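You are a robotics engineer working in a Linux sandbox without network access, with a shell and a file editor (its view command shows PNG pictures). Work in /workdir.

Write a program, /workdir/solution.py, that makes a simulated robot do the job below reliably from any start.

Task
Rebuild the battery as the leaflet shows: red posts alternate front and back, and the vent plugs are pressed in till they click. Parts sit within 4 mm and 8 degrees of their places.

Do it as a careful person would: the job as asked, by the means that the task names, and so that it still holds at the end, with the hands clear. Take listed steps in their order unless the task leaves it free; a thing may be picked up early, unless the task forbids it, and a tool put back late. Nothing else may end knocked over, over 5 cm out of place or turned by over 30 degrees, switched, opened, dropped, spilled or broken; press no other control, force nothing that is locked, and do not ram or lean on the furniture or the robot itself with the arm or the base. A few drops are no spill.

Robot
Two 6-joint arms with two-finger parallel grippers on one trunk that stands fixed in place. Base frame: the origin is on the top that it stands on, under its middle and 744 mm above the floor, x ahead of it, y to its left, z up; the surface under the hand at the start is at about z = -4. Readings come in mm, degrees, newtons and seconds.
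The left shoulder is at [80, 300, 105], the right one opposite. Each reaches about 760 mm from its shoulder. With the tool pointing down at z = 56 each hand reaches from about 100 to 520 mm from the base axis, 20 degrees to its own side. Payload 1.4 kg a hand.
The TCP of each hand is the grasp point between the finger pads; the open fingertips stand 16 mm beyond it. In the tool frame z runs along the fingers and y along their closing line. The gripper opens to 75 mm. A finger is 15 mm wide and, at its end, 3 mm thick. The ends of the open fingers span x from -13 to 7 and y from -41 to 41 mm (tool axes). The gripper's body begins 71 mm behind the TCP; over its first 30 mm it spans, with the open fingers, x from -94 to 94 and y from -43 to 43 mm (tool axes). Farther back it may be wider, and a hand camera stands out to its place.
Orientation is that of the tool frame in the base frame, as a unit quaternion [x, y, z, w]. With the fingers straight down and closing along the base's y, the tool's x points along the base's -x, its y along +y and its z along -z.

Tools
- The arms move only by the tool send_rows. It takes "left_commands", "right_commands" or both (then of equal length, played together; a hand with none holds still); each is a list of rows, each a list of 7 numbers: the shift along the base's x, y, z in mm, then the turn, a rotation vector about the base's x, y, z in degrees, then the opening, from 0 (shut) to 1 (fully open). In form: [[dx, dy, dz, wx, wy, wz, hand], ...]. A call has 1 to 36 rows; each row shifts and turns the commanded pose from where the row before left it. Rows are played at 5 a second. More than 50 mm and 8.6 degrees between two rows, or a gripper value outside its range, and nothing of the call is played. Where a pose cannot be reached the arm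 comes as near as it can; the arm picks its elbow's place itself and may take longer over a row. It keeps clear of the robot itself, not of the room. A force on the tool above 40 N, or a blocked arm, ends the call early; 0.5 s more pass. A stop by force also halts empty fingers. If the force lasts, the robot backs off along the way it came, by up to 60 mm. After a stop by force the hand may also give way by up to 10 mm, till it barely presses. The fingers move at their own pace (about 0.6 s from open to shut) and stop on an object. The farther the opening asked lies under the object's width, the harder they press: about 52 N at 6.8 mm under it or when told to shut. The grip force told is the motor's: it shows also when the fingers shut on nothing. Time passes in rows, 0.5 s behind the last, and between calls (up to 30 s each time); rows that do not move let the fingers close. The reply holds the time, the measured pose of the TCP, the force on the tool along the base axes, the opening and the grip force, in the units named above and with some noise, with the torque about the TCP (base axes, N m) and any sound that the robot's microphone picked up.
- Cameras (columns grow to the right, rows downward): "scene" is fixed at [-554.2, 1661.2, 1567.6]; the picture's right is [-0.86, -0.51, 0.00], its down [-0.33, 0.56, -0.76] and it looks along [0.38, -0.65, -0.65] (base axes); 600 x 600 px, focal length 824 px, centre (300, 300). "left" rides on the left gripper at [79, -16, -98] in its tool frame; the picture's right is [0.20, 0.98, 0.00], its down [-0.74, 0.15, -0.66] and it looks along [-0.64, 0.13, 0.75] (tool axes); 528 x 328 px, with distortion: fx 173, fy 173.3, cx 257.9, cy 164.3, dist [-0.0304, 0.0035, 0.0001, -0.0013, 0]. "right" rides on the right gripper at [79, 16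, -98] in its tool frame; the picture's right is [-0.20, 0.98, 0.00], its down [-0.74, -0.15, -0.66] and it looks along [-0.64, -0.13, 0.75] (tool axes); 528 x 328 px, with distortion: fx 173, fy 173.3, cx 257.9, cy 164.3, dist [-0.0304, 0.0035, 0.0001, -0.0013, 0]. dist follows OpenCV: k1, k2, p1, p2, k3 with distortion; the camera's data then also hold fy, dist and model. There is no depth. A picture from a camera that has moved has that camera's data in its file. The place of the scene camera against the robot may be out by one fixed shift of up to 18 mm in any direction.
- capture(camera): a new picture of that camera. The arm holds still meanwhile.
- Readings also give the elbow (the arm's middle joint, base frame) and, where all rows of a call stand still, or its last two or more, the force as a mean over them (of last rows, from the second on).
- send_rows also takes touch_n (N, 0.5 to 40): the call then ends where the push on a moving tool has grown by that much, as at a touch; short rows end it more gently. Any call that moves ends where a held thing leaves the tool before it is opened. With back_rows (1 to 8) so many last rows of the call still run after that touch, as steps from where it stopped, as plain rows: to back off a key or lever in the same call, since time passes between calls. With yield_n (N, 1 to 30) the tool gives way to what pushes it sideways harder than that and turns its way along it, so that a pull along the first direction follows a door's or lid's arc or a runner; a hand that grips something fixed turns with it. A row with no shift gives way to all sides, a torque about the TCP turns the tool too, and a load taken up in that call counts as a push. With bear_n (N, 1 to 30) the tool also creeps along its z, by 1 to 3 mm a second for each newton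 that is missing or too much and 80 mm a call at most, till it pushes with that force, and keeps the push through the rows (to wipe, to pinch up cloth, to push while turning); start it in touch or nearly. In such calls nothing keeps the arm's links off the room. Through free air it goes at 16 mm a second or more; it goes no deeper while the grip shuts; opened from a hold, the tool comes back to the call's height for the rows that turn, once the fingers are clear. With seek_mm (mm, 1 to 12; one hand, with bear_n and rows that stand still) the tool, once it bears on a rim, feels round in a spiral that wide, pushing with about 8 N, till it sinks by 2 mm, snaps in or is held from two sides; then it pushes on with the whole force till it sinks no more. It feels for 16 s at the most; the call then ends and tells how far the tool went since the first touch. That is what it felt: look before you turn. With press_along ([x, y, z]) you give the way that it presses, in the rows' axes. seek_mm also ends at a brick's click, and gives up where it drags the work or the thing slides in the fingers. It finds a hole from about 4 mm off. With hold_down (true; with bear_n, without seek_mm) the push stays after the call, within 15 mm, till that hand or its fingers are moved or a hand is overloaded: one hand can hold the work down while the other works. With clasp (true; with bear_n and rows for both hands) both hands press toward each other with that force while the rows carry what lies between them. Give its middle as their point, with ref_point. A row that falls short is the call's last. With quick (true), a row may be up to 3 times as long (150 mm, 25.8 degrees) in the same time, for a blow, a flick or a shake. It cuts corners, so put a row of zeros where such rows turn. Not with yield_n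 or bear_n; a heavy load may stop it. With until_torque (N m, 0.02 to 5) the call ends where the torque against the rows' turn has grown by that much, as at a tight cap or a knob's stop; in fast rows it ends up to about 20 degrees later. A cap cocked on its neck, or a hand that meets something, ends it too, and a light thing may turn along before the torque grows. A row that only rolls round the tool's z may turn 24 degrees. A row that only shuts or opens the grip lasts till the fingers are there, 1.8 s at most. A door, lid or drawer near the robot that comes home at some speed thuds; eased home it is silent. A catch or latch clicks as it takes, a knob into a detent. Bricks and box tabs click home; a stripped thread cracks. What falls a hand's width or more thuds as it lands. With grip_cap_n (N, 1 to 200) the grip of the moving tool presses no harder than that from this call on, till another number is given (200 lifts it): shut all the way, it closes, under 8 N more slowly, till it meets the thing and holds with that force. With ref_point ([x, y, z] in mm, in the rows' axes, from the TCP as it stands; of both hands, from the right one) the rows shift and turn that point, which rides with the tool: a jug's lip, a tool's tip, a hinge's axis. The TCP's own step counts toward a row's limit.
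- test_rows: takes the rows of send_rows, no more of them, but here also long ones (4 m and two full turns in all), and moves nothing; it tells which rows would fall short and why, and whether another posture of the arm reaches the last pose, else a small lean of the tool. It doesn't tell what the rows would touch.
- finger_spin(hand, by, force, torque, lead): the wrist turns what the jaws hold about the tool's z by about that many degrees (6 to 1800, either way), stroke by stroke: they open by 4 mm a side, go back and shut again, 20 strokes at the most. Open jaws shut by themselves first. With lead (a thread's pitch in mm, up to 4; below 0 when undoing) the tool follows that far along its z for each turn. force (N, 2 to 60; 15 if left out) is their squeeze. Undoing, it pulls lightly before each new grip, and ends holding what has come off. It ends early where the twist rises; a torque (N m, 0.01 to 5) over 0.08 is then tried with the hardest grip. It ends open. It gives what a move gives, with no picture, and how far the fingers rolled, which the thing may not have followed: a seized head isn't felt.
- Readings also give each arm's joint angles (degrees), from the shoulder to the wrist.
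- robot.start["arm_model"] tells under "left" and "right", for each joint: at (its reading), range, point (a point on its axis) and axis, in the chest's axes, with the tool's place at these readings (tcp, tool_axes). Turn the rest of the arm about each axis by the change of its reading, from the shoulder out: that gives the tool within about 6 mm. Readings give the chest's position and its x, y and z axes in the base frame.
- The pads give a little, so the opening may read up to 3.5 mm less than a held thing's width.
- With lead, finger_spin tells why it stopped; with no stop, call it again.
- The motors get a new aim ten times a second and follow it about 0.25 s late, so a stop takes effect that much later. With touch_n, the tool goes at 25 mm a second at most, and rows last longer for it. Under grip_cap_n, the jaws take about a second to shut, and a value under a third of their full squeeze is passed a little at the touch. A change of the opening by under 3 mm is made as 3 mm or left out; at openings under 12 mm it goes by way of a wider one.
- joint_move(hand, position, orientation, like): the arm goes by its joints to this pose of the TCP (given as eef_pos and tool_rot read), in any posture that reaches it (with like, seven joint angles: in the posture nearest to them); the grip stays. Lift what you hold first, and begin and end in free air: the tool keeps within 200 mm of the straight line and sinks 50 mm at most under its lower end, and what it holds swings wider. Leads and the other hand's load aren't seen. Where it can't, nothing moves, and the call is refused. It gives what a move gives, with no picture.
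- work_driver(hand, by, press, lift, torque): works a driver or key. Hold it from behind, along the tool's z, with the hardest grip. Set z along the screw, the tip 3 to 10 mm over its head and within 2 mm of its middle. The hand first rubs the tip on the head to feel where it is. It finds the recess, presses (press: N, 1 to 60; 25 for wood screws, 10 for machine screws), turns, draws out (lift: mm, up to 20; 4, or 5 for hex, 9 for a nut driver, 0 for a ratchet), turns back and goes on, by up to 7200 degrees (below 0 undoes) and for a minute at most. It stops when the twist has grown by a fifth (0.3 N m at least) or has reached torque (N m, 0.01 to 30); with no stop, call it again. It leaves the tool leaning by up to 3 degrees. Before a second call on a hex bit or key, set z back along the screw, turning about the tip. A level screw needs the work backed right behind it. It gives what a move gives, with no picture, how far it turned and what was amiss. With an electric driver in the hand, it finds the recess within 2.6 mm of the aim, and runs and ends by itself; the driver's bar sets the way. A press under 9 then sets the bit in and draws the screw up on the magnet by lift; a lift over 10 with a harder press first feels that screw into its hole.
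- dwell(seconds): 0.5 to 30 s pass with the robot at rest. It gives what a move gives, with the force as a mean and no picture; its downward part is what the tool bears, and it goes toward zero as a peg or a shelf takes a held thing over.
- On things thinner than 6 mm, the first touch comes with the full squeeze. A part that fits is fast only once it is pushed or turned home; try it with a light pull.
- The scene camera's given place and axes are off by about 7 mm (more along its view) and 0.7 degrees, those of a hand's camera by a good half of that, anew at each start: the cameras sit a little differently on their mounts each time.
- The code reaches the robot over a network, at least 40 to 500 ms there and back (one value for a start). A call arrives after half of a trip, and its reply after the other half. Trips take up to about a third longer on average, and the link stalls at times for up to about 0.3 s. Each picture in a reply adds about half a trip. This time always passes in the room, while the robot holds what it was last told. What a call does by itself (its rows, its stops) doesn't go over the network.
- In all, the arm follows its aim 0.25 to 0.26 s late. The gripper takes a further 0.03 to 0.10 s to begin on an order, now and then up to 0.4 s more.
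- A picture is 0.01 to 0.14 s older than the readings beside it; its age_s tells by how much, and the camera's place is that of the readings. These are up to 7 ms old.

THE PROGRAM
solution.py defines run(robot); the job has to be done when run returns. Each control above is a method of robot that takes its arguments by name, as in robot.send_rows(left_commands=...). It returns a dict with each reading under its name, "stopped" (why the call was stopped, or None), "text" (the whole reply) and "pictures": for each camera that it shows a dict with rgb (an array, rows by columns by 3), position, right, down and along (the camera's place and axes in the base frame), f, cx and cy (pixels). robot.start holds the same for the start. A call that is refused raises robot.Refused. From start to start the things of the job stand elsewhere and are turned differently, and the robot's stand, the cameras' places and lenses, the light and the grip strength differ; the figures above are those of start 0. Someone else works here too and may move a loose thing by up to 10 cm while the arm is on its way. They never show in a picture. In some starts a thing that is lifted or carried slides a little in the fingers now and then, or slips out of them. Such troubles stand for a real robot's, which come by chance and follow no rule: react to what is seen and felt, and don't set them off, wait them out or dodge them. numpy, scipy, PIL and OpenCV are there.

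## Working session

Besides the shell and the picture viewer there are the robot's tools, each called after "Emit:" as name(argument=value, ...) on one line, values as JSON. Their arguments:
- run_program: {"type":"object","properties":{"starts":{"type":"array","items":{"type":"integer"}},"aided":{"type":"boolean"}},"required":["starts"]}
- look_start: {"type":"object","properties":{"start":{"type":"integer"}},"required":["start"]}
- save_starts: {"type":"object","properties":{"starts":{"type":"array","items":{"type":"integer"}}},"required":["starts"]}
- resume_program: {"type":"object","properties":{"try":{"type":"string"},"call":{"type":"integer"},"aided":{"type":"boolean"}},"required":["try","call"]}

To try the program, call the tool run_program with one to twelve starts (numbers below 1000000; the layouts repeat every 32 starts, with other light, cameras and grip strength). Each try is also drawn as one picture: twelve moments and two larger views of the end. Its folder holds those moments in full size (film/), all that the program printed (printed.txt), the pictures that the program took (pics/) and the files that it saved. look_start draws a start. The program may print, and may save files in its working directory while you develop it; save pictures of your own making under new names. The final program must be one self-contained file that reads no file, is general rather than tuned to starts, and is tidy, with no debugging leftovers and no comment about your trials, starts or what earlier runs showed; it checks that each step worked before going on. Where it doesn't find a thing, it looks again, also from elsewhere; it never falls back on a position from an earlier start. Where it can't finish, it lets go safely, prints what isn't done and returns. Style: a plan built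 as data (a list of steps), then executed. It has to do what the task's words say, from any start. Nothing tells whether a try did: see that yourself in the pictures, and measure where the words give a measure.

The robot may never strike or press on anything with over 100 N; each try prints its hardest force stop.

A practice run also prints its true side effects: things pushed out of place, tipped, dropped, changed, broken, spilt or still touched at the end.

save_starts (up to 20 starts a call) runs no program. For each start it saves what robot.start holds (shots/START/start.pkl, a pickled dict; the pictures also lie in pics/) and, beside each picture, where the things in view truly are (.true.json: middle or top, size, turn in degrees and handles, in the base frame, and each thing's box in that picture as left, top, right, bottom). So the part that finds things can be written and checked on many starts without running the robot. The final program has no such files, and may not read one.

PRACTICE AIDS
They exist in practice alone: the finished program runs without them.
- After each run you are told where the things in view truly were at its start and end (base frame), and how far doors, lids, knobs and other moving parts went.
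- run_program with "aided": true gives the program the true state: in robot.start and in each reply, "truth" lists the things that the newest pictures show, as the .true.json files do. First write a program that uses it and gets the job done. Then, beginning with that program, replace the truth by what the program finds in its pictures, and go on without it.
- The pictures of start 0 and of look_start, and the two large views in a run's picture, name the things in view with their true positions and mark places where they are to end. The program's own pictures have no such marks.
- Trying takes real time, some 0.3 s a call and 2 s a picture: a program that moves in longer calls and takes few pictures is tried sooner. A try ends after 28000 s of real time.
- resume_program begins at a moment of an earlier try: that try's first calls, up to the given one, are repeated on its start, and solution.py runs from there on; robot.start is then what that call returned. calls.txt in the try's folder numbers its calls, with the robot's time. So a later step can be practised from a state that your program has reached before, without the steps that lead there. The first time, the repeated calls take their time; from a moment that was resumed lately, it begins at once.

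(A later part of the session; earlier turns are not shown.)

```bash
cd /workdir/dev; cat src/d_*.py src/e_*.py
```

```text
# --------------------------------------------------------------------------------------------------
# The arms
# --------------------------------------------------------------------------------------------------

# Cross sections of a finger from its tip to its root: z, x of its back, x of its front, thickness.
FINGER = np.array([[14.0, -6.0, 6.5, 2.5], [-15.0, -35.0, 7.5, 7.0], [-39.0, -60.0, 7.5, 17.0],
                   [-54.0, -95.0, 7.5, 23.5], [-72.0, -95.0, 8.0, 23.5]])
# Balls that the robot keeps off its upper arm's axis: centre, radius, and the finger that each goes with.
GRIPPER_BALLS = np.array([[-75, 0, -70, 93, 0], [85, -22, -112, 67, 0], [-42, 0, -151, 80, 0], [-20, 0, -80, 88, 0],
                          [-19, 0, -57, 94, 1], [-19, 0, -57, 94, -1]], float)
LINK_RADIUS = 48.0
DEAD_BAND = np.array([0.35, 0.65, 0.55, 0.5, 0.45, 0.35])   # degrees by which friction holds a joint back
STIFFNESS = np.array([1.4, 1.8, 1.4, 0.17, 0.17, 0.17])     # N m for each degree that a joint lags


def gripper_shape(opening):
    """The gripper's body and fingers in tool axes, as far as they hide things."""
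    shape = Shape(0.0)
    shape.wedge(np.array([(x, y, z) for x in (-95.0, 9.0) for y in (-50.0, 50.0) for z in (-67.0, -130.0)]))
    for side in (-1.0, 1.0):
        sections = [[(x, side * (opening / 2 + y), z) for x in (back, front) for y in (0.0, thickness)]
                    for z, back, front, thickness in FINGER]
        for near, far in zip(sections, sections[1:]):
            shape.wedge(np.array(near + far))
    return shape


def link_balls(hand, joints):
    """Centres of balls of LINK_RADIUS that cover the arm from its shoulder to its wrist."""
    points, axes, _ = arm_chain(hand, joints)
    shoulder, elbow, knuckle, wrist = (points[..., k, None, :] for k in (1, 2, 3, 4))
    crook = elbow + 55.0 * unit(np.cross(knuckle - elbow, axes[..., 1, None, :]))
    shares = np.linspace(0.0, 1.0, 8)[:, None]
    return np.concatenate([shoulder + shares * (elbow - shoulder), crook + shares * (knuckle - crook),
                           (knuckle + wrist) / 2, wrist, wrist + 48.0 * axes[..., 4, None, :]], -2)


def fold_margin(hand, joints, opening):
    """Degrees by which the elbow may yet bend before the robot keeps the gripper off the upper arm."""
    margin, bent = np.full(joints.shape[:-1], 20.0), joints[..., 2] > 112.0
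    points, _, tools = arm_chain(hand, joints[bent])
    balls = apply(tools, GRIPPER_BALLS[:, :3] * [1, SIDE[hand], 1]) - points[:, 1, None]
    apart = (np.broadcast_to(opening, bent.shape)[bent] / 2 - 12.0)[:, None] * GRIPPER_BALLS[:, 4]
    balls, along = balls + apart[..., None] * tools[:, None, :3, 1], unit(points[:, 2] - points[:, 1])[:, None]
    gaps = norm(balls - along * np.maximum(np.sum(balls * along, -1, keepdims=True), 0.0)) - GRIPPER_BALLS[:, 3]
    margin[bent] = gaps.min(1) / 4.5
    return margin


class Mishap(Exception):
    """Something did not go as planned."""


class Arm:
    """One arm with its camera. Paths are lists of the joint readings wanted, one for each row."""

    def __init__(self, robot, hand):
        self.robot, self.hand = robot, hand
        self.calibration = Calibration(hand, robot.start)
        self.opening, self.load, self.held, self.bias = FULL_OPENING, 0.0, np.eye(4), np.zeros(6)
        self.light, self.clicked, self.partner = np.log([110.0, 110.0, 110.0]), False, None
        self.note(robot.start)
        self.aim, self.command, self.adrift = self.joints, forward(hand, self.joints), False

    def note(self, reply):
        hand = self.hand
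        told = pose(Rotation.from_quat(reply[hand + "_tool_rot"]).as_matrix(), reply[hand + "_eef_pos"])
        self.joints, self.width = inverse(hand, told), reply[hand + "_grip_width"]
        self.holding = self.opening == 0.0 and self.width > 4.0 and reply[hand + "_grip_force"] > 8.0
        self.clicked |= any(sound in reply.get("text", "") for sound in ("snap", "click"))
        if interruption(reply):
            self.aim, self.command, self.adrift = self.joints, told, True

    def tool_at(self, joints):
        return self.calibration.true_tool(joints, self.load)

    @property
    def tool(self):
        return self.tool_at(self.joints)

    @property
    def target(self):
        return self.tool_at(self.aim)

    @property
    def miss(self):
        return difference(self.target, self.tool)

    def joints_for(self, tool):
        return self.calibration.reading_for(tool, self.load)

    def eased(self, tools, opening, spare):
        """These poses (n x 4 x 4), tilted outward where the arm is stretched or the wrist at its stop,
        and shifted outward where the arm is folded too far, till so many degrees are to spare."""
        outward = unit((tools[:, :3, 3] - arm_base(self.hand)) * [1, 1, 0])
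        for _ in range(20):
            joints = self.joints_for(tools)
            strained = np.minimum(joints[:, 2:3] - JOINT_LOW[2], JOINT_HIGH[3] - joints[:, 3:4]) < spare
            folded = fold_margin(self.hand, joints, opening)[:, None] < spare
            if not (strained | folded).any():
                break
            tools = nudged(tools, np.hstack([3.0 * outward * folded, 1.5 * np.cross(outward, UP) * strained]))
        return tools

    def near(self, tools):
        """Joint readings for a pose or several, eased as far as need be."""
        eased = self.eased(np.reshape(tools, (-1, 4, 4)), max(self.opening, self.width), 0.3)
        return self.joints_for(eased.reshape(tools.shape))

    def leaning(self, joints, newtons):
        """How far beyond these readings the soft joints must be sent to push the held part up so hard."""
        points, axes, tool = arm_chain(self.hand, joints)
        return 0.001 * newtons * np.cross(axes, apply(tool, self.held[None, :3, 3]) - points)[..., 2] / STIFFNESS

    def rows_along(self, path):
        sent = np.clip(path + self.bias + self.leaning(path, 9.81 * self.load), JOINT_LOW - 2.0, JOINT_HIGH + 2.0)
        commands = forward(self.hand, sent)
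        steps = difference(commands, np.concatenate([[self.command], commands[:-1]]))
        pieces = np.maximum(norm(steps[:, :3]) / 49.0, norm(steps[:, 3:]) / 8.4).astype(int) + 1
        self.aim, self.command = path[-1], commands[-1]
        return np.repeat(steps / pieces[:, None], pieces, 0)

    def play(self, path, **options):
        play_together({self: np.asarray(path)}, **options)

    def line(self, tool, stride):
        """The path straight to a pose, in steps of at most stride mm."""
        step = difference(tool, self.target)
        count = int(max(norm(step[:3]), 4.0 * norm(step[3:])) / stride) + 1
        return unbroken(self.aim, self.near(nudged(self.target, np.outer(np.arange(1, count + 1) / count, step))))

    def creep(self, tool, stride):
        """Goes straight to a pose while a tremor keeps the joints' friction from bending the way."""
        path = self.line(tool, stride)
        sizes = np.append(np.ones(len(path)), [1.5, 1.3, 1.0, 0.7, 0.0])
        self.play(np.vstack([path, [path[-1]] * 5]) + tremor(sizes))

    def settle(self, tool, tolerance):
        """Comes to rest at a pose in free air: a fading tremor, and what is still missed goes into the bias."""
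        path = self.line(tool, 25.0)
        for gain in (0.7, 0.5, 0.4):
            self.play(np.vstack([path, path[-1] + tremor([2.0, 1.7, 1.4, 1.1, 0.85, 0.6, 0.0])]))
            path, miss = path[-1:], self.miss
            trace('   settle', miss, self.aim - self.joints)  #DEV
            if max(norm(miss[:3] * [1, 1, 0.6]), 0.8 * norm(miss[3:])) < tolerance:
                break
            self.bias = np.clip(self.bias + gain * (self.aim - self.joints), -2.0, 2.0)

    def grip(self, opening, newtons=200.0):
        self.opening = opening
        self.play([self.aim] * 2, grip_cap_n=newtons)

    def press(self, newtons):
        """Pushes the held part straight down, by degrees up to this force, and eases off at a click."""
        rest = self.aim
        for force in np.linspace(0.0, newtons, round(newtons / 6.0) + 1)[1:]:
            self.play(rest + self.leaning(rest, -force) + tremor([1.0, 1.0, 0.0]))
            trace('   press', force, difference(self.tool, self.tool_at(rest)), self.robot.last[self.hand + '_wrist_force'], self.clicked)  #DEV
            if self.clicked:
                break
        self.play(np.linspace(self.aim, rest, 4)[1:])

    def regain_command(self):
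        """After a stop the robot's own aim is unknown; a move to a full pose sets it anew."""
        if self.adrift:
            here = forward(self.hand, self.joints)
            with suppress(self.robot.Refused):
                reply = self.robot.joint_move(hand=self.hand, position=here[:3, 3].tolist(),
                                              orientation=Rotation.from_matrix(here[:3, :3]).as_quat().tolist())
                self.adrift, self.aim, self.command = False, self.joints, here
                self.take_reply(reply)

    def take_reply(self, reply):
        for arm in (self, self.partner):
            arm.note(reply)
        if interruption(reply):
            raise Mishap(interruption(reply))


def interruption(reply):
    """Why a call was cut short, if it was."""
    if "out of reach" in reply.get("text", ""):
        return "the arm fell short"
    return (reply.get("stopped") or "").split(";")[0]


def unbroken(start, path):
    """The path up to where it jumps."""
    path = np.vstack([start, path])
    path = path[np.logical_and.accumulate(np.abs(np.diff(path, axis=0, prepend=path[:1])).max(1) < 30.0)]
    return path[1:] if len(path) > 1 else path


def tremor(sizes):
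    """Joint offsets that alternate from row to row, in units of the play that friction leaves."""
    return np.outer((-1.0) ** np.arange(len(sizes), 0, -1) * sizes, DEAD_BAND * [1, 1, -1, 1, 1, 1])


def play_together(paths, **options):
    """Takes the arms along their paths."""
    leader, steps = next(iter(paths)), {arm: arm.rows_along(path) for arm, path in paths.items()}
    rows = {arm: np.zeros((max(map(len, steps.values())), 7)) for arm in paths}
    for arm, table in rows.items():
        table[:len(steps[arm]), :6], table[:, 6] = steps[arm], min(arm.opening / FULL_OPENING, 1.0)
    for first in range(0, len(table), 36):
        commands = {arm.hand + "_commands": table[first:first + 36].tolist() for arm, table in rows.items()}
        leader.take_reply(leader.robot.send_rows(**commands, **options))


def joint_line(start, end, stride=40.0):
    """Joint readings from start (left out) to end, in steps of at most stride mm at the tool."""
    shares = np.linspace(0.0, 1.0, 41)
    tools = forward("left", start + shares[:, None] * (end - start))
    steps = difference(tools[1:], tools[:-1])
    way = np.cumsum(np.append(0.0, np.maximum(norm(steps[:, :3]), 5.8 * norm(steps[:, 3:])) + 1e-6))
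    marks = np.linspace(0.0, way[-1], int(way[-1] / stride) + 2)[1:]
    return start + np.interp(marks, way, shares)[:, None] * (end - start)


def mask_robot(view, tool, opening, balls):
    """Marks the pixels of the view that its own gripper, or an arm's balls, may cover."""
    height, width = view.clear.shape
    rays = view.rays(np.mgrid[1.5:width:4, 1.5:height:4].T.reshape(-1, 2))
    centres = balls - view.pose[:3, 3]
    covered = (rays @ centres.T > np.sqrt(np.maximum(norm(centres) ** 2 - LINK_RADIUS ** 2, 1.0))).any(1)
    covered = cv2.resize(covered.reshape(-1, len(range(2, width, 4))).astype(np.uint8), (width, height))
    for corners in gripper_shape(opening).hulls:
        cv2.fillConvexPoly(covered, cv2.convexHull(np.round(view.project(apply(tool, corners))).astype(np.int32)), 1)
    view.clear = 1 - cv2.dilate(covered, np.ones((5, 5)))

# --------------------------------------------------------------------------------------------------
# Fitting shapes to pictures
# --------------------------------------------------------------------------------------------------


@dataclass(eq=False)
class Thing:
    shape: Shape
    pose: np.ndarray
    score: float = 0.0
    failures: list = field(default_factory=list)

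    @property
    def place(self):
        return self.pose[:3, 3]


def in_sight(view, points, things):
    """Which points (base frame) show in the view, given the things that may stand in the way."""
    eye = view.pose[:3, 3]
    shown = sample(view.clear, view.project(points), cv2.INTER_NEAREST) > 0
    sight, depth = unit(points - eye), norm(points - eye)
    for thing in things:
        centre = thing.place - eye
        along = np.clip(sight @ centre, 0.0, depth)
        near = np.flatnonzero(shown & (norm(sight * along[:, None] - centre) < thing.shape.radius + 1.0))
        if len(near):
            local = apply(inv(thing.pose), np.vstack([eye, points[near]]))
            shown[near] = ~thing.shape.hides(local[0], local[1:])
    return shown


def silhouette(view, things):
    """The pixels that the things cover."""
    covered = np.zeros_like(view.clear)
    for thing in things:
        for corners in thing.shape.hulls:
            corners = apply(thing.pose, corners)
            if ((corners - view.pose[:3, 3]) @ view.pose[:3, 2]).min() > 5.0:
                cv2.fillConvexPoly(covered, cv2.convexHull(np.round(view.project(corners)).astype(np.int32)), 1)
    return cv2.dilate(covered, np.ones((3, 3)))


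def edge_clues(view, thing, others, spread, limit):
    """For the thing's visible edge points: how they move across the edge (px) with its pose, and the
    offsets and strengths of the likeliest edges that the picture shows near each."""
    points, tangents, outward, colours, darker = thing.shape.outline(apply(inv(thing.pose), [view.pose[:3, 3]])[0])
    rot = thing.pose[:3, :3]
    points = apply(thing.pose, points)
    pick = np.flatnonzero(in_sight(view, points, [thing, *others]))
    pick = pick[np.unique(np.linspace(0, len(pick) - 1, min(limit, len(pick))).astype(int))]
    if len(pick) < 4:
        return None
    points, colours, darker = points[pick], colours[pick], darker[pick]
    steps = np.stack([0 * points, tangents[pick] @ rot.T, unit(outward[pick]) @ rot.T, *(0 * points + a for a in np.eye(3))])
    moved = view.project(points + 0.1 * steps)
    pixels, moved = moved[0], 10.0 * (moved[1:] - moved[0])
    along = unit(moved[0])
    across = along[:, ::-1] * [1, -1]
    across *= np.where(np.sum(across * moved[1], 1) < 0, -1, 1)[:, None]
    by_shift = np.sum(moved[2:] * across, 2).T
    slopes = np.hstack([by_shift, np.radians(np.cross(points - thing.place, by_shift))])

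    reaches = np.clip(2.5 * norm(slopes @ spread), 2.0, 24.0) + 2.0
    reach = np.percentile(reaches, 95)
    pitch = 0.5 if reach < 9.0 else 1.0
    offsets = np.arange(-round(reach / pitch), round(reach / pitch) + 1) * pitch
    lines = pixels[:, None] + offsets[:, None] * across[:, None]
    profile = np.mean([sample(view.rgb, lines + side * along[:, None]) for side in (-0.8, 0.0, 0.8)], 0, np.float32)
    change = ndimage.gaussian_filter1d(profile, 0.55 / pitch, axis=1, order=1, mode="nearest") / pitch
    lighter = change.mean(2)
    steepness = np.sqrt(lighter ** 2 + 1.5 * np.sum((change - lighter[..., None]) ** 2, 2))
    before, here, after = steepness[:, :-2], steepness[:, 1:-1], steepness[:, 2:]
    peak = (here > before) & (here >= after) & (sample(view.clear, lines[:, 1:-1], cv2.INTER_NEAREST) > 0)
    row, column = np.nonzero(peak)
    inside = profile[row, np.maximum(column + 1 - round(1.5 / pitch), 0)]
    match = colour_classes(inside, view.light)[np.arange(len(row)), colours[row]]
    contrast = (here[peak] / (1.5 + 0.03 * profile[row, column + 1].mean(1))) ** 2
    strength = np.zeros_like(here)
    strength[peak] = (contrast / (1.0 + contrast) * (0.25 + 0.75 * match)
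                      * np.where(darker[row] * lighter[row, column + 1] > 0, 0.3, 1.0))
    places = offsets[1:-1] + pitch * np.clip(0.5 * (before - after) / np.minimum(before + after - 2 * here, -1e-6), -1, 1)
    best = np.argsort(-strength / (1.0 + 0.6 * (places / reaches[:, None]) ** 2), axis=1)[:, :5]
    weight = np.minimum(norm(moved[0]) / norm(by_shift), 1.0)
    return slopes, np.take_along_axis(places, best, 1), np.take_along_axis(strength, best, 1), weight


def fit(thing, views, spread, others=(), limit=450):
    """The thing moved to where its edges best meet those in the views, with the share that does as score.

    spread holds the standard deviations of its pose: six in base axes, or the columns of a matrix."""
    spread = np.diag(spread) if np.ndim(spread) == 1 else spread
    found, state = Thing(thing.shape, thing.pose), np.zeros(spread.shape[1])
    chance = np.random.default_rng(0)
    for share, draws in ((1.0, 500), (0.3, 100), (0.0, 1)):
        clues = [edge_clues(view, found, others, share * spread, max(60, limit // len(views))) for view in views]
        if not any(clues):
            return Thing(thing.shape, thing.pose)
        slopes, places, strengths, weights = (np.concatenate(c).astype(np.float32) for c in zip(*filter(None, clues)))
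        slopes = slopes @ spread.astype(np.float32)
        places, strengths = (places + (slopes @ state)[:, None]).T[:, None].astype(np.float32), strengths.T[:, None]
        weights *= min(1.0, 60.0 / weights.sum())

        def agreement(states, blur):
            misses = places - (states @ slopes.T).astype(np.float32)
            return strengths * np.exp(np.maximum(-0.5 * (misses / np.float32(blur)) ** 2, -30.0))

        def merit(states, blur):
            return agreement(states, blur).max(0) @ weights - 0.3 * np.sum(states ** 2, 1)

        blur = float(np.clip(0.45 * share * np.median(norm(slopes)), 0.8, 3.0))
        states = state + share * chance.normal(size=(draws, len(state))) * np.linspace(0, 1.7, draws)[:, None] ** 0.5
        states = states[np.argsort(-merit(states, blur))[:10]]
        for blur in np.geomspace(blur, 0.6, 9):
            votes = agreement(states, blur)
            aims = np.sum(votes ** 2 * places, 0) / (np.sum(votes ** 2, 0) + 1e-12)
            pulls = (votes.max(0) * weights / blur ** 2)[:, None, :] * slopes.T
            states = np.linalg.solve(pulls @ slopes + 0.6 * np.eye(len(state)), pulls @ aims[..., None])[..., 0]
        state = states[np.argmax(merit(states, 0.8))]
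        found = Thing(thing.shape, nudged(thing.pose, spread @ state),
                      float(agreement(state[None], 0.9).max(0)[0] @ weights / weights.sum()))
    return found


def search(thing, views, spread, others=(), good=0.62, starts=8):
    """Like fit, but tried again from poses round about until the score is good, and polished."""
    spread = np.diag(spread) if np.ndim(spread) == 1 else spread
    best, chance = fit(thing, views, spread, others), np.random.default_rng(1)
    for k in range(starts):
        if best.score < good:
            start = nudged(thing.pose, spread @ chance.normal(size=spread.shape[1]) * (0.6 + 0.15 * k))
            best = max(best, fit(Thing(thing.shape, start), views, spread, others), key=lambda each: each.score)
    return max(best, fit(best, views, 0.5 * spread, others), key=lambda each: each.score - 0.03 * (each is best))


def colour_match(thing, views, others=()):
    """The share of the thing's visible skin that has the right colour, each colour weighing alike."""
    skin = thing.shape.skin
    points, normals = apply(thing.pose, skin[:, :3]), skin[:, 3:6] @ thing.pose[:3, :3].T
    colours, right, seen = skin[:, 6].astype(int), np.zeros(8), np.zeros(8)
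    for view in views:
        facing = np.sum(unit(view.pose[:3, 3] - points) * normals, 1)
        pick = np.flatnonzero(facing > 0.15)
        pick = pick[in_sight(view, points[pick], [thing, *others])]
        classes = colour_classes(sample(view.rgb, view.project(points[pick])), view.light)
        right += np.bincount(colours[pick], facing[pick] * classes[np.arange(len(pick)), colours[pick]], 8)
        seen += np.bincount(colours[pick], facing[pick], 8)
    return float(np.sum(right / np.sqrt(seen + 1e-6)) / max(np.sqrt(seen).sum(), 1.0))
```

```bash
cd /workdir/dev; cat src/f_*.py src/g_*.py src/i_*.py
```

```text
# --------------------------------------------------------------------------------------------------
# Finding the parts and the obstacles
# --------------------------------------------------------------------------------------------------


class Votes:
    """For each small cube of space over an area: the share of the views that show each colour there."""

    CELL, REACH = 3.0, 450.0

    def __init__(self, views, area, top, known=()):
        self.corner = np.append(area[0], self.CELL / 2)
        self.size = np.append(np.ceil((area[1] - area[0]) / self.CELL), top / self.CELL).astype(int)
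        packed = np.zeros(self.size[::-1], np.uint64)
        for view in views[-85:]:
            self._add(view, view.clear & ~silhouette(view, known), packed)
        self.percent = packed[..., None].view(np.uint8)
        self.seen = self.percent[..., ANY] // 3
        for layer in self.percent:
            layer[:] = 100.0 * layer / np.maximum(layer[..., ANY:], 9)
            layer[..., ANY] -= np.minimum(layer[..., GREEN] + layer[..., WOOD], layer[..., ANY])
        self.places = np.mgrid[:self.size[0], :self.size[1]].T * self.CELL + area[0]
        bare = ndimage.binary_opening(self.percent[1, ..., GREEN] + self.percent[1, ..., WOOD] > 55, iterations=2)
        in_reach = np.min([norm(self.places - arm_base(hand)[:2]) for hand in SIDE], 0) < 780.0
        self.worth_a_look = (ndimage.distance_transform_edt(~bare) * self.CELL < 90.0) & in_reach
        self.floor = np.zeros(bare.shape)
        for case in (thing for thing in known if thing.shape is CASE):
            local = (self.places - case.place[:2]) @ case.pose[:2, :2]
            self.floor[(np.abs(local) < CASE.high[:2]).all(-1)] = CASE_HEIGHT + 5.0

    def _add(self, view, clear, packed):
        """Adds up to three votes a colour; the eight counts of a cube are the bytes of one number."""
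        height, width = view.clear.shape
        lens = np.array([[view.focal[0], 0, width / 2 + 12], [0, view.focal[1], height / 2], [0, 0, 1]])
        camera = lens @ inv(view.pose)[:3]
        u, v = np.meshgrid(np.arange(width + 24.0), np.arange(height))
        rays = np.stack([u, v, 1 + 0 * u], -1) @ inv(camera[:, :3]).T
        pixels = view.project(view.pose[:3, 3] + rays).astype(np.float32)
        classes = colour_classes(cv2.remap(view.rgb, pixels, None, cv2.INTER_LINEAR), view.light)
        classes[..., GREY] *= 1.0 - np.maximum(classes[..., WHITE], 0.6 * classes[..., BLACK])
        classes[..., ANY] = 1.0
        usable = cv2.remap(clear, pixels, None, cv2.INTER_NEAREST) * (rays[..., 2] < -0.1)
        ballots = np.ascontiguousarray((3 * classes + 0.5).astype(np.uint8) * usable[..., None]).view(np.float64)
        low, high = (np.clip(self.index(view.pose[:3, 3] + way), 0, self.size) for way in (-self.REACH, self.REACH))
        for level in range(min(self.size[2], self.index(view.pose[:3, 3])[2] - 5) if (high > low).all() else 0):
            origin = np.append(self.corner + self.CELL * np.array([low[0], low[1], level]), 1.0)
            packed[level, low[1]:high[1], low[0]:high[0]] += cv2.warpPerspective(
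                ballots, np.column_stack([self.CELL * camera[:, :2], camera @ origin]), (high - low)[:2].tolist(),
                flags=cv2.INTER_NEAREST | cv2.WARP_INVERSE_MAP).view(np.uint64)

    def index(self, points):
        return np.round((points - self.corner) / self.CELL).astype(int)

    def cubes(self, points):
        return np.clip(self.index(points), 0, self.size - 1) @ self.percent.strides[2::-1]

    def blobs(self, colour, width, top, least):
        """Places, clearest first, where a patch of the colour about so wide stands out below the top."""
        cells = 2 * round(width / self.CELL / 2) - 1
        share = self.percent[:round((top + self.floor.max()) / self.CELL), :, :, colour].astype(np.int16)
        contrast = np.array([cv2.blur(layer, (cells, cells)) - cv2.blur(layer, (3 * cells + 4,) * 2) for layer in 10 * share])
        contrast = ndimage.uniform_filter1d(contrast, 3, axis=0)
        peaks = (contrast == ndimage.maximum_filter(contrast, (9, cells + 2, cells + 2))) & (contrast > 1000 * least)
        heights = self.CELL * np.arange(len(peaks))[:, None, None]
        peaks &= self.worth_a_look & (heights >= self.floor) & (heights < self.floor + top)
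        found = []
        for place in (np.argwhere(peaks)[:, ::-1] * self.CELL + self.corner)[np.argsort(-contrast[peaks])]:
            if all(norm(place - other) > 0.8 * width for other in found):
                found.append(place)
        return found

    def likeness(self, shape, poses, probes):
        """How well, at each pose, the colours end where the shape's skin is."""
        colours = np.where(probes[:, 6] == BLACK, ANY, probes[:, 6]).astype(int)
        points, normals = apply(poses, probes[:, :3]), probes[:, 3:6] @ poses[:, :3, :3].transpose(0, 2, 1)
        weights = ramp(normals[..., 2], -0.7, -0.3) / np.bincount(colours)[colours] ** 0.8
        inside, outside = self.cubes(points - 1.5 * normals), self.cubes(points + 5.0 * normals)
        percent = self.percent.ravel()
        contrast = 0.01 * percent[inside + colours] - 0.003 * percent[outside + colours] - 0.004 * percent[outside + ANY]
        column, row, _ = np.clip(self.index(poses[:, :3, 3]), 0, self.size - 1).T
        lowest = points[..., 2].min(1) - self.floor[row, column]
        return np.sum(contrast * weights, 1) / weights.sum(1) - 0.03 * np.maximum(np.abs(lowest - 9.0) - 10.0, 0.0)


@dataclass(frozen=True)
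class Kind:
    """A kind of part: a mark by which it is spotted, and the ways in which it can rest."""
    name: str
    count: int
    colour: int
    mark: tuple
    mark_width: float
    mark_top: float
    rests: tuple
    lean: float


STANDING, ON_FACE, ON_SIDE = (np.eye(3),), tuple(turn(1, [90.0, -90.0])), tuple(turn(0, [90.0, -90.0]))
ANY_WAY_UP = tuple(turn(0, [0.0, 180.0, 90.0, 50.0, 135.0]))
KINDS = {
    CASE: Kind("case", 1, BLACK, (0.0, 0.0, 0.0), 70.0, 100.0, STANDING, 0.0),
    LID: Kind("lid", 1, GREY, (0.0, 0.0, -3.0), 70.0, 45.0, STANDING, 5.0),
    PACK: Kind("plate pack", 6, RED, (0.0, POST_OFFSET, 19.0), 12.0, 105.0, STANDING + ON_FACE + ON_SIDE, 12.0),
    PLUG: Kind("vent plug", 6, YELLOW, (0.0, 0.0, 3.0), 14.0, 60.0, ANY_WAY_UP, 6.0),
    COVER: Kind("plus cover", 1, RED, (0.0, 0.0, 0.0), 14.0, 60.0, ANY_WAY_UP, 6.0),
    LINK: Kind("link", 5, GREY, (0.0, 0.0, 0.0), 12.0, 30.0, STANDING + ON_SIDE[:1], 4.0),
}


def likely_poses(votes, shape, mark_place):
    """For each way of resting, the pose with its mark near this place that suits the votes best."""
    kind, chance = KINDS[shape], np.random.default_rng(0)
    rarity = np.bincount(shape.skin[:, 6].astype(int))[shape.skin[:, 6].astype(int)] ** -0.6
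    probes = shape.skin[chance.choice(len(rarity), min(len(rarity), 130), False, rarity / rarity.sum())]
    spread = np.array([0.3 * kind.mark_width] * 2 + [4.0, kind.lean, kind.lean, 12.0])
    if shape is CASE:
        spread[2], mark_place = 0.0, np.append(mark_place[:2], CASE_HEIGHT)
    found = []
    for rest in kind.rests:
        marks = pose(turn(2, np.arange(0.0, 360.0, 10.0)) @ rest, mark_place)
        for scale in (1.0, 1.0, 0.7, 0.45, 0.25, 0.12):
            marks = np.vstack([marks, nudged(marks[np.arange(100) % len(marks)], scale * spread * chance.normal(size=(100, 6)))])
            poses = marks @ shift(*-np.array(kind.mark))
            scores = votes.likeness(shape, poses, probes)
            marks = marks[np.argsort(-scores)[:round(10 * scale)]]
            if scores.max() < 0.15 and shape is not CASE:
                break
        found.append(Thing(shape, poses[np.argmax(scores)], scores.max()))
    return found


def nearest_views(views, place, count, things=()):
    """The nearest views that show the place, from as different directions as may be."""
    views = [view for view in views if in_sight(view, place[None], things)[0]]
    sights = np.array([view.pose[:3, 3] - place for view in views]).reshape(-1, 3)
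    cost, chosen = norm(sights), []
    for _ in range(min(count, len(views))):
        best = np.argmin(cost)
        chosen.append(views[best])
        cost = cost + 150.0 * ramp(-angle_between(unit(sights), unit(sights[best])), -25.0, 0.0)
        cost[best] = np.inf
    return chosen


def refined(thing, views, others, doubt=1.0):
    """The thing fitted to the views, coarsely and then finely, and scored by its edges and colours."""
    lean = KINDS[thing.shape].lean
    spread = np.array([3.0, 3.0, 3.0 + 0.04 * thing.shape.radius, 0.6 * lean, 0.6 * lean, 6.0])
    if thing.shape is CASE:
        spread[2:5] = 0.01
    for share in (doubt, 0.5):
        thing = fit(thing, views, share * spread, others)
    sunk = -apply(thing.pose, thing.shape.skin[:, :3])[:, 2].min()
    thing.score *= min(1.0, 0.3 + colour_match(thing, views, others)) * (1.0 - 0.3 * ramp(sunk, 1.5, 6.0))
    return thing


def upended(thing):
    """The same plug or cover, the other way up."""
    middle = shift(z=4.2 * (thing.shape is PLUG))
    return Thing(thing.shape, thing.pose @ middle @ pose(turn(0, 180.0)) @ inv(middle), thing.score)


def hollowness(cover, views, others):
    """How surely the cover's lower end looks open (above 0) or closed: whether its middle is darker than its rim."""
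    spokes, evidence = turn(2, np.arange(0.0, 360.0, 30.0))[..., 0], 0.0
    points = apply(cover.pose, np.vstack([2.5 * spokes, 7.0 * spokes]) - 10.6 * UP)
    for view in views:
        sight = view.pose[:3, 3] - points[0]
        if unit(sight) @ -cover.pose[:3, 2] > 0.3 and in_sight(view, points, others).all():
            middle, rim = np.median(np.log(sample(view.rgb, view.project(points))[:, 0] + 6.0).reshape(2, -1), 1)
            evidence += (rim - middle - 0.1) * (sight @ cover.pose[:3, 2] / norm(sight) ** 2) ** 2
    return evidence


def right_way_up(thing, views, others):
    """A plug or cover as fitted, or upended if that suits the views better."""
    if thing.shape is COVER:
        return max(thing, upended(thing), key=lambda cover: hollowness(cover, views, others))
    if thing.shape is PLUG:
        other = refined(upended(thing), views, others, 0.5)
        return other if other.score > refined(thing, views, others, 0.5).score + 0.04 else thing
    return thing


def overlap(a, b):
    """Whether one thing's middle lies in the other."""
    return any(one.shape.distance(apply(inv(one.pose), [other.place]))[0] < 4.0 for one, other in ((a, b), (b, a)))


def find_parts(votes, views, shape, count, known):
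    """Up to count parts of this shape that the views show, the surest first, apart from the known things."""
    kind = KINDS[shape]
    guesses = [likely_poses(votes, shape, place) for place in votes.blobs(kind.colour, kind.mark_width, kind.mark_top, 0.2)[:120]]
    guesses = sorted((guess for each in guesses for guess in each if guess.score > max(g.score for g in each) - 0.15),
                     key=lambda guess: -guess.score)
    tried, found, spots = [], [], 0
    for guess in guesses:
        alike = [other for other in tried if norm(other.place - guess.place) < 0.6 * shape.radius]
        if len(alike) >= 5 or (not alike and spots >= count + 4) or any(overlap(guess, other) for other in known):
            continue
        spots += not alike
        tried.append(guess)
        found.append(refined(guess, nearest_views(views, guess.place, 8, known), known))
        found[-1].lk = guess.score  #DEV
    kept = []
    for thing in sorted(found, key=lambda thing: -thing.score):
        if thing.score > 0.3 and not any(overlap(thing, other) for other in known + kept):
            kept.append(right_way_up(thing, nearest_views(views, thing.place, 12, known), known))
    return kept[:count + 2]


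def wall_behind(votes):
    """The direction in which the wall lies, and how far off: the bench's far edge."""
    bench = ndimage.binary_opening(votes.percent[0, ..., GREEN] > 55, iterations=3)
    edge = votes.places[bench & ~np.roll(bench, -1, 1)]
    ways = turn(2, np.arange(-25.0, 25.1, 0.25))[:, :2, 0]
    counts = np.array([np.histogram(edge @ way, np.arange(640.0, 820.0, 2.0))[0] for way in ways], float)
    best, step = np.unravel_index(np.argmax(ndimage.gaussian_filter1d(counts, 1.0)), counts.shape)
    return ways[best], 642.0 + 2.0 * step


def leaflet_heights(votes):
    """The height of the wall and of the leaflets that lean back before it, at each of the votes' places."""
    backward, far = wall_behind(votes)
    axes = np.array([backward, [-backward[1], backward[0]]])
    first = np.array([far - 264.0, -1200.0])
    grid = np.moveaxis(np.mgrid[:100, :800], 0, -1) * votes.CELL + first
    bare = np.uint8(votes.percent[0, ..., GREEN] + votes.percent[0, ..., WOOD] > 25)
    cubes = (grid @ axes - votes.corner[:2]) / votes.CELL
    solid = 1 - sample(cv2.medianBlur(bare, 3), cubes, cv2.INTER_NEAREST)
    solid[:22] &= sample(votes.seen[0], cubes[:22], cv2.INTER_NEAREST) >= 2
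    solid[32:] = ndimage.binary_closing(solid[45:80].mean(0) > 0.7, np.ones(9))
    solid = cv2.morphologyEx(cv2.morphologyEx(solid, cv2.MORPH_OPEN, np.ones((3, 9))), cv2.MORPH_CLOSE, np.ones((25, 1)))
    solid = cv2.morphologyEx(solid, cv2.MORPH_OPEN, np.ones((41, 41)))
    heights = np.float32(np.minimum(2.2 * votes.CELL * np.cumsum(solid, 0), 290.0))
    local = (votes.places @ axes.T - first) / votes.CELL
    return np.where(votes.places @ backward > far + 5.0, 999.0, sample(heights, local[..., ::-1], cv2.INTER_NEAREST))


def obstacle_heights(votes):
    """The height of everything but the known parts, at each of the votes' places."""
    heights, rising = np.zeros(votes.places.shape[:2], np.float32), True
    for level, (percent, seen) in enumerate(zip(votes.percent, votes.seen)):
        bare = 0.01 * percent[..., GREEN] + 0.01 * percent[..., WOOD] * (level > 1)
        rising = rising & (bare * seen < np.maximum(1.4, 0.22 * seen)) & (seen >= 2)
        heights += votes.CELL * rising
    heights, leaflets = ndimage.grey_opening(heights, (2, 2)), leaflet_heights(votes)
    heights[ndimage.binary_dilation(leaflets > 0)] = 0.0
    heights[(votes.places[..., 0] < 60.0) & (norm(votes.places) > 60.0)] = 0.0
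    # Seen from above, a small flat thing looks like a mound: it is only as high as it is near its rim.
    labels = ndimage.label(heights > 12.0)[0]
    rim = ndimage.distance_transform_cdt(labels > 0) == 3
    for thing in (labels == label for label in np.unique(labels[rim])):
        if thing.sum() < 1500 and votes.percent[2, ..., RED][thing].mean() < 25:
            heights[thing] = np.minimum(heights[thing], np.percentile(heights[rim & thing], 25))
    wood = ndimage.binary_opening((votes.percent[2, ..., WOOD] > 60) & (leaflets == 0))
    pieces = ndimage.label(wood)[0]
    heights[wood & (np.bincount(pieces.ravel())[pieces] < 150)] = 13.0
    for hand in SIDE:
        plate = np.abs(votes.places - arm_base(hand)[:2]) < [48.0, 114.0]
        heights[plate.all(-1) & (votes.percent[0, ..., GREEN] < 30)] = 20.0
        heights[norm(votes.places - arm_base(hand)[:2]) < 36.0] = 75.0
    heights[norm(votes.places - [-12.0, 0.0]) < 36.0] = 999.0
    return np.maximum(heights, leaflets)


class World:
    """What is on the bench: the known things and the distance to everything else."""

    FAR, SQUEEZE = 72.0, 7.0

    def __init__(self, things, heights):
        self.things, self.heights = things, heights
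        cell, back = Votes.CELL, round(self.FAR / Votes.CELL)
        self.field, squares = np.zeros((125,) + heights.shape, np.int8), []
        for level, layer in enumerate(self.field):
            solid = heights >= cell * max(level, 1)
            outside, inside = (cell * cv2.distanceTransform(np.uint8(each), cv2.DIST_L2, 5) - 1.5 for each in (~solid, solid))
            squares = [np.clip(outside, 0.0, self.FAR) ** 2] + squares[:back]
            nearest = np.min([each + (cell * down) ** 2 for down, each in enumerate(squares)], 0)
            layer[:] = np.where(solid, -np.minimum(np.minimum(inside, heights - cell * level), self.FAR), np.sqrt(nearest))

    def distance(self, points):
        cubes = np.round((points - np.append(AREA[0], 0.0)) / Votes.CELL).astype(int)
        return self.field.ravel()[np.clip(cubes, 0, np.array(self.field.shape[::-1]) - 1) @ self.field.strides[::-1]]

    def room(self, points, wanted, without=()):
        """For each set of points (n x m x 3): the least by which they have more room than wanted (up to 10 mm)."""
        room = np.minimum(np.minimum(self.distance(points) - wanted, 4.0 * (points[..., 2] - wanted)), 10.0).min(1)
        low, high = (points - wanted[:, None]).min(1), (points + wanted[:, None]).max(1)
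        for thing in self.things:
            shape = thing.shape
            near = np.flatnonzero((norm(np.clip(thing.place, low, high) - thing.place) < shape.radius + room) & (room > -self.SQUEEZE))
            if len(near) and thing not in without:
                local = apply(inv(thing.pose), points[near])
                boxed = norm(local - np.clip(local, shape.low, shape.high))
                which, point = np.nonzero(boxed - wanted < room[near, None])
                if len(which):
                    distance = np.maximum(shape.distance(local[which, point]), np.where(boxed > 0, boxed, -9.0)[which, point])
                    np.minimum.at(room, near[which], distance - wanted[point])
        return room


def lattice(low, high, spacing):
    """Points on the surface of a box."""
    steps = [np.linspace(a, b, int(np.ceil(abs(b - a) / spacing)) + 1) for a, b in zip(low, high)]
    points = np.stack(np.meshgrid(*steps), -1).reshape(-1, 3)
    return points[(np.isclose(points, low) | np.isclose(points, high)).any(1)]


def gripper_hull(opening):
    """Points on the gripper in tool axes, each with the room that it needs (n x 4)."""
    pieces = []
    for z in (14.0, 10.0, 5.0, 0.0, -7.0, -15.0, -24.0, -34.0, -44.0, -54.0):
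        back, front, thickness = (np.interp(-z, -FINGER[:, 0], FINGER[:, k]) for k in (1, 2, 3))
        ring = lattice((back, opening / 2, z), (front, opening / 2 + thickness, z), 8.0 - 0.25 * z)
        pieces += [(ring * [1, side, 1], 1.8 - 0.07 * z) for side in (-1, 1)]
    pieces += [(lattice((-87, -34, -76), (0, 34, -76), 18.0), 16.0), (lattice((-82, -10, -98), (-82, 10, -98), 20.0), 20.0),
               (lattice((-44, 0, -150), (-44, 0, -110), 20.0), 36.0), (lattice((0, 0, -120), (60, 0, -120), 20.0), 22.0),
               (lattice((86, -17, -110), (86, 17, -110), 20.0), 27.0)]
    return np.vstack([np.column_stack([points, np.full(len(points), room)]) for points, room in pieces])


# --------------------------------------------------------------------------------------------------
# The plan
# --------------------------------------------------------------------------------------------------


@dataclass(eq=False)
class Step:
    """One part to fit: its seat in the case's axes, how deep it enters there, and whether it must click."""
    name: str
    shape: Shape
    seat: np.ndarray
    entry: float
    clicks: bool = False


def build_plan():
    """The leaflet's steps. Cell 1 is at the plus end and has its red post in front."""
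    plan = [Step(f"plate pack of cell {k + 1}", PACK, pose(turn(2, 180.0 * (k + 1)), (x, 0.0, -PACK_DEPTH)), 85.0)
            for k, x in enumerate(CELLS)]
    plan.append(Step("lid", LID, shift(z=8.0), 26.0))
    plan += [Step(f"link of cells {k + 1} and {k + 2}", LINK, shift(x + PITCH / 2, POST_OFFSET * (-1) ** k, 15.5), 15.5)
             for k, x in enumerate(CELLS[:-1])]
    plan += [Step(f"vent plug of cell {k + 1}", PLUG, shift(x, 0.0, 22.0), 9.2, True) for k, x in enumerate(CELLS)]
    plan.append(Step("plus terminal cover", COVER, shift(CELLS[0], -POST_OFFSET, 20.5), 15.5))
    return plan
```

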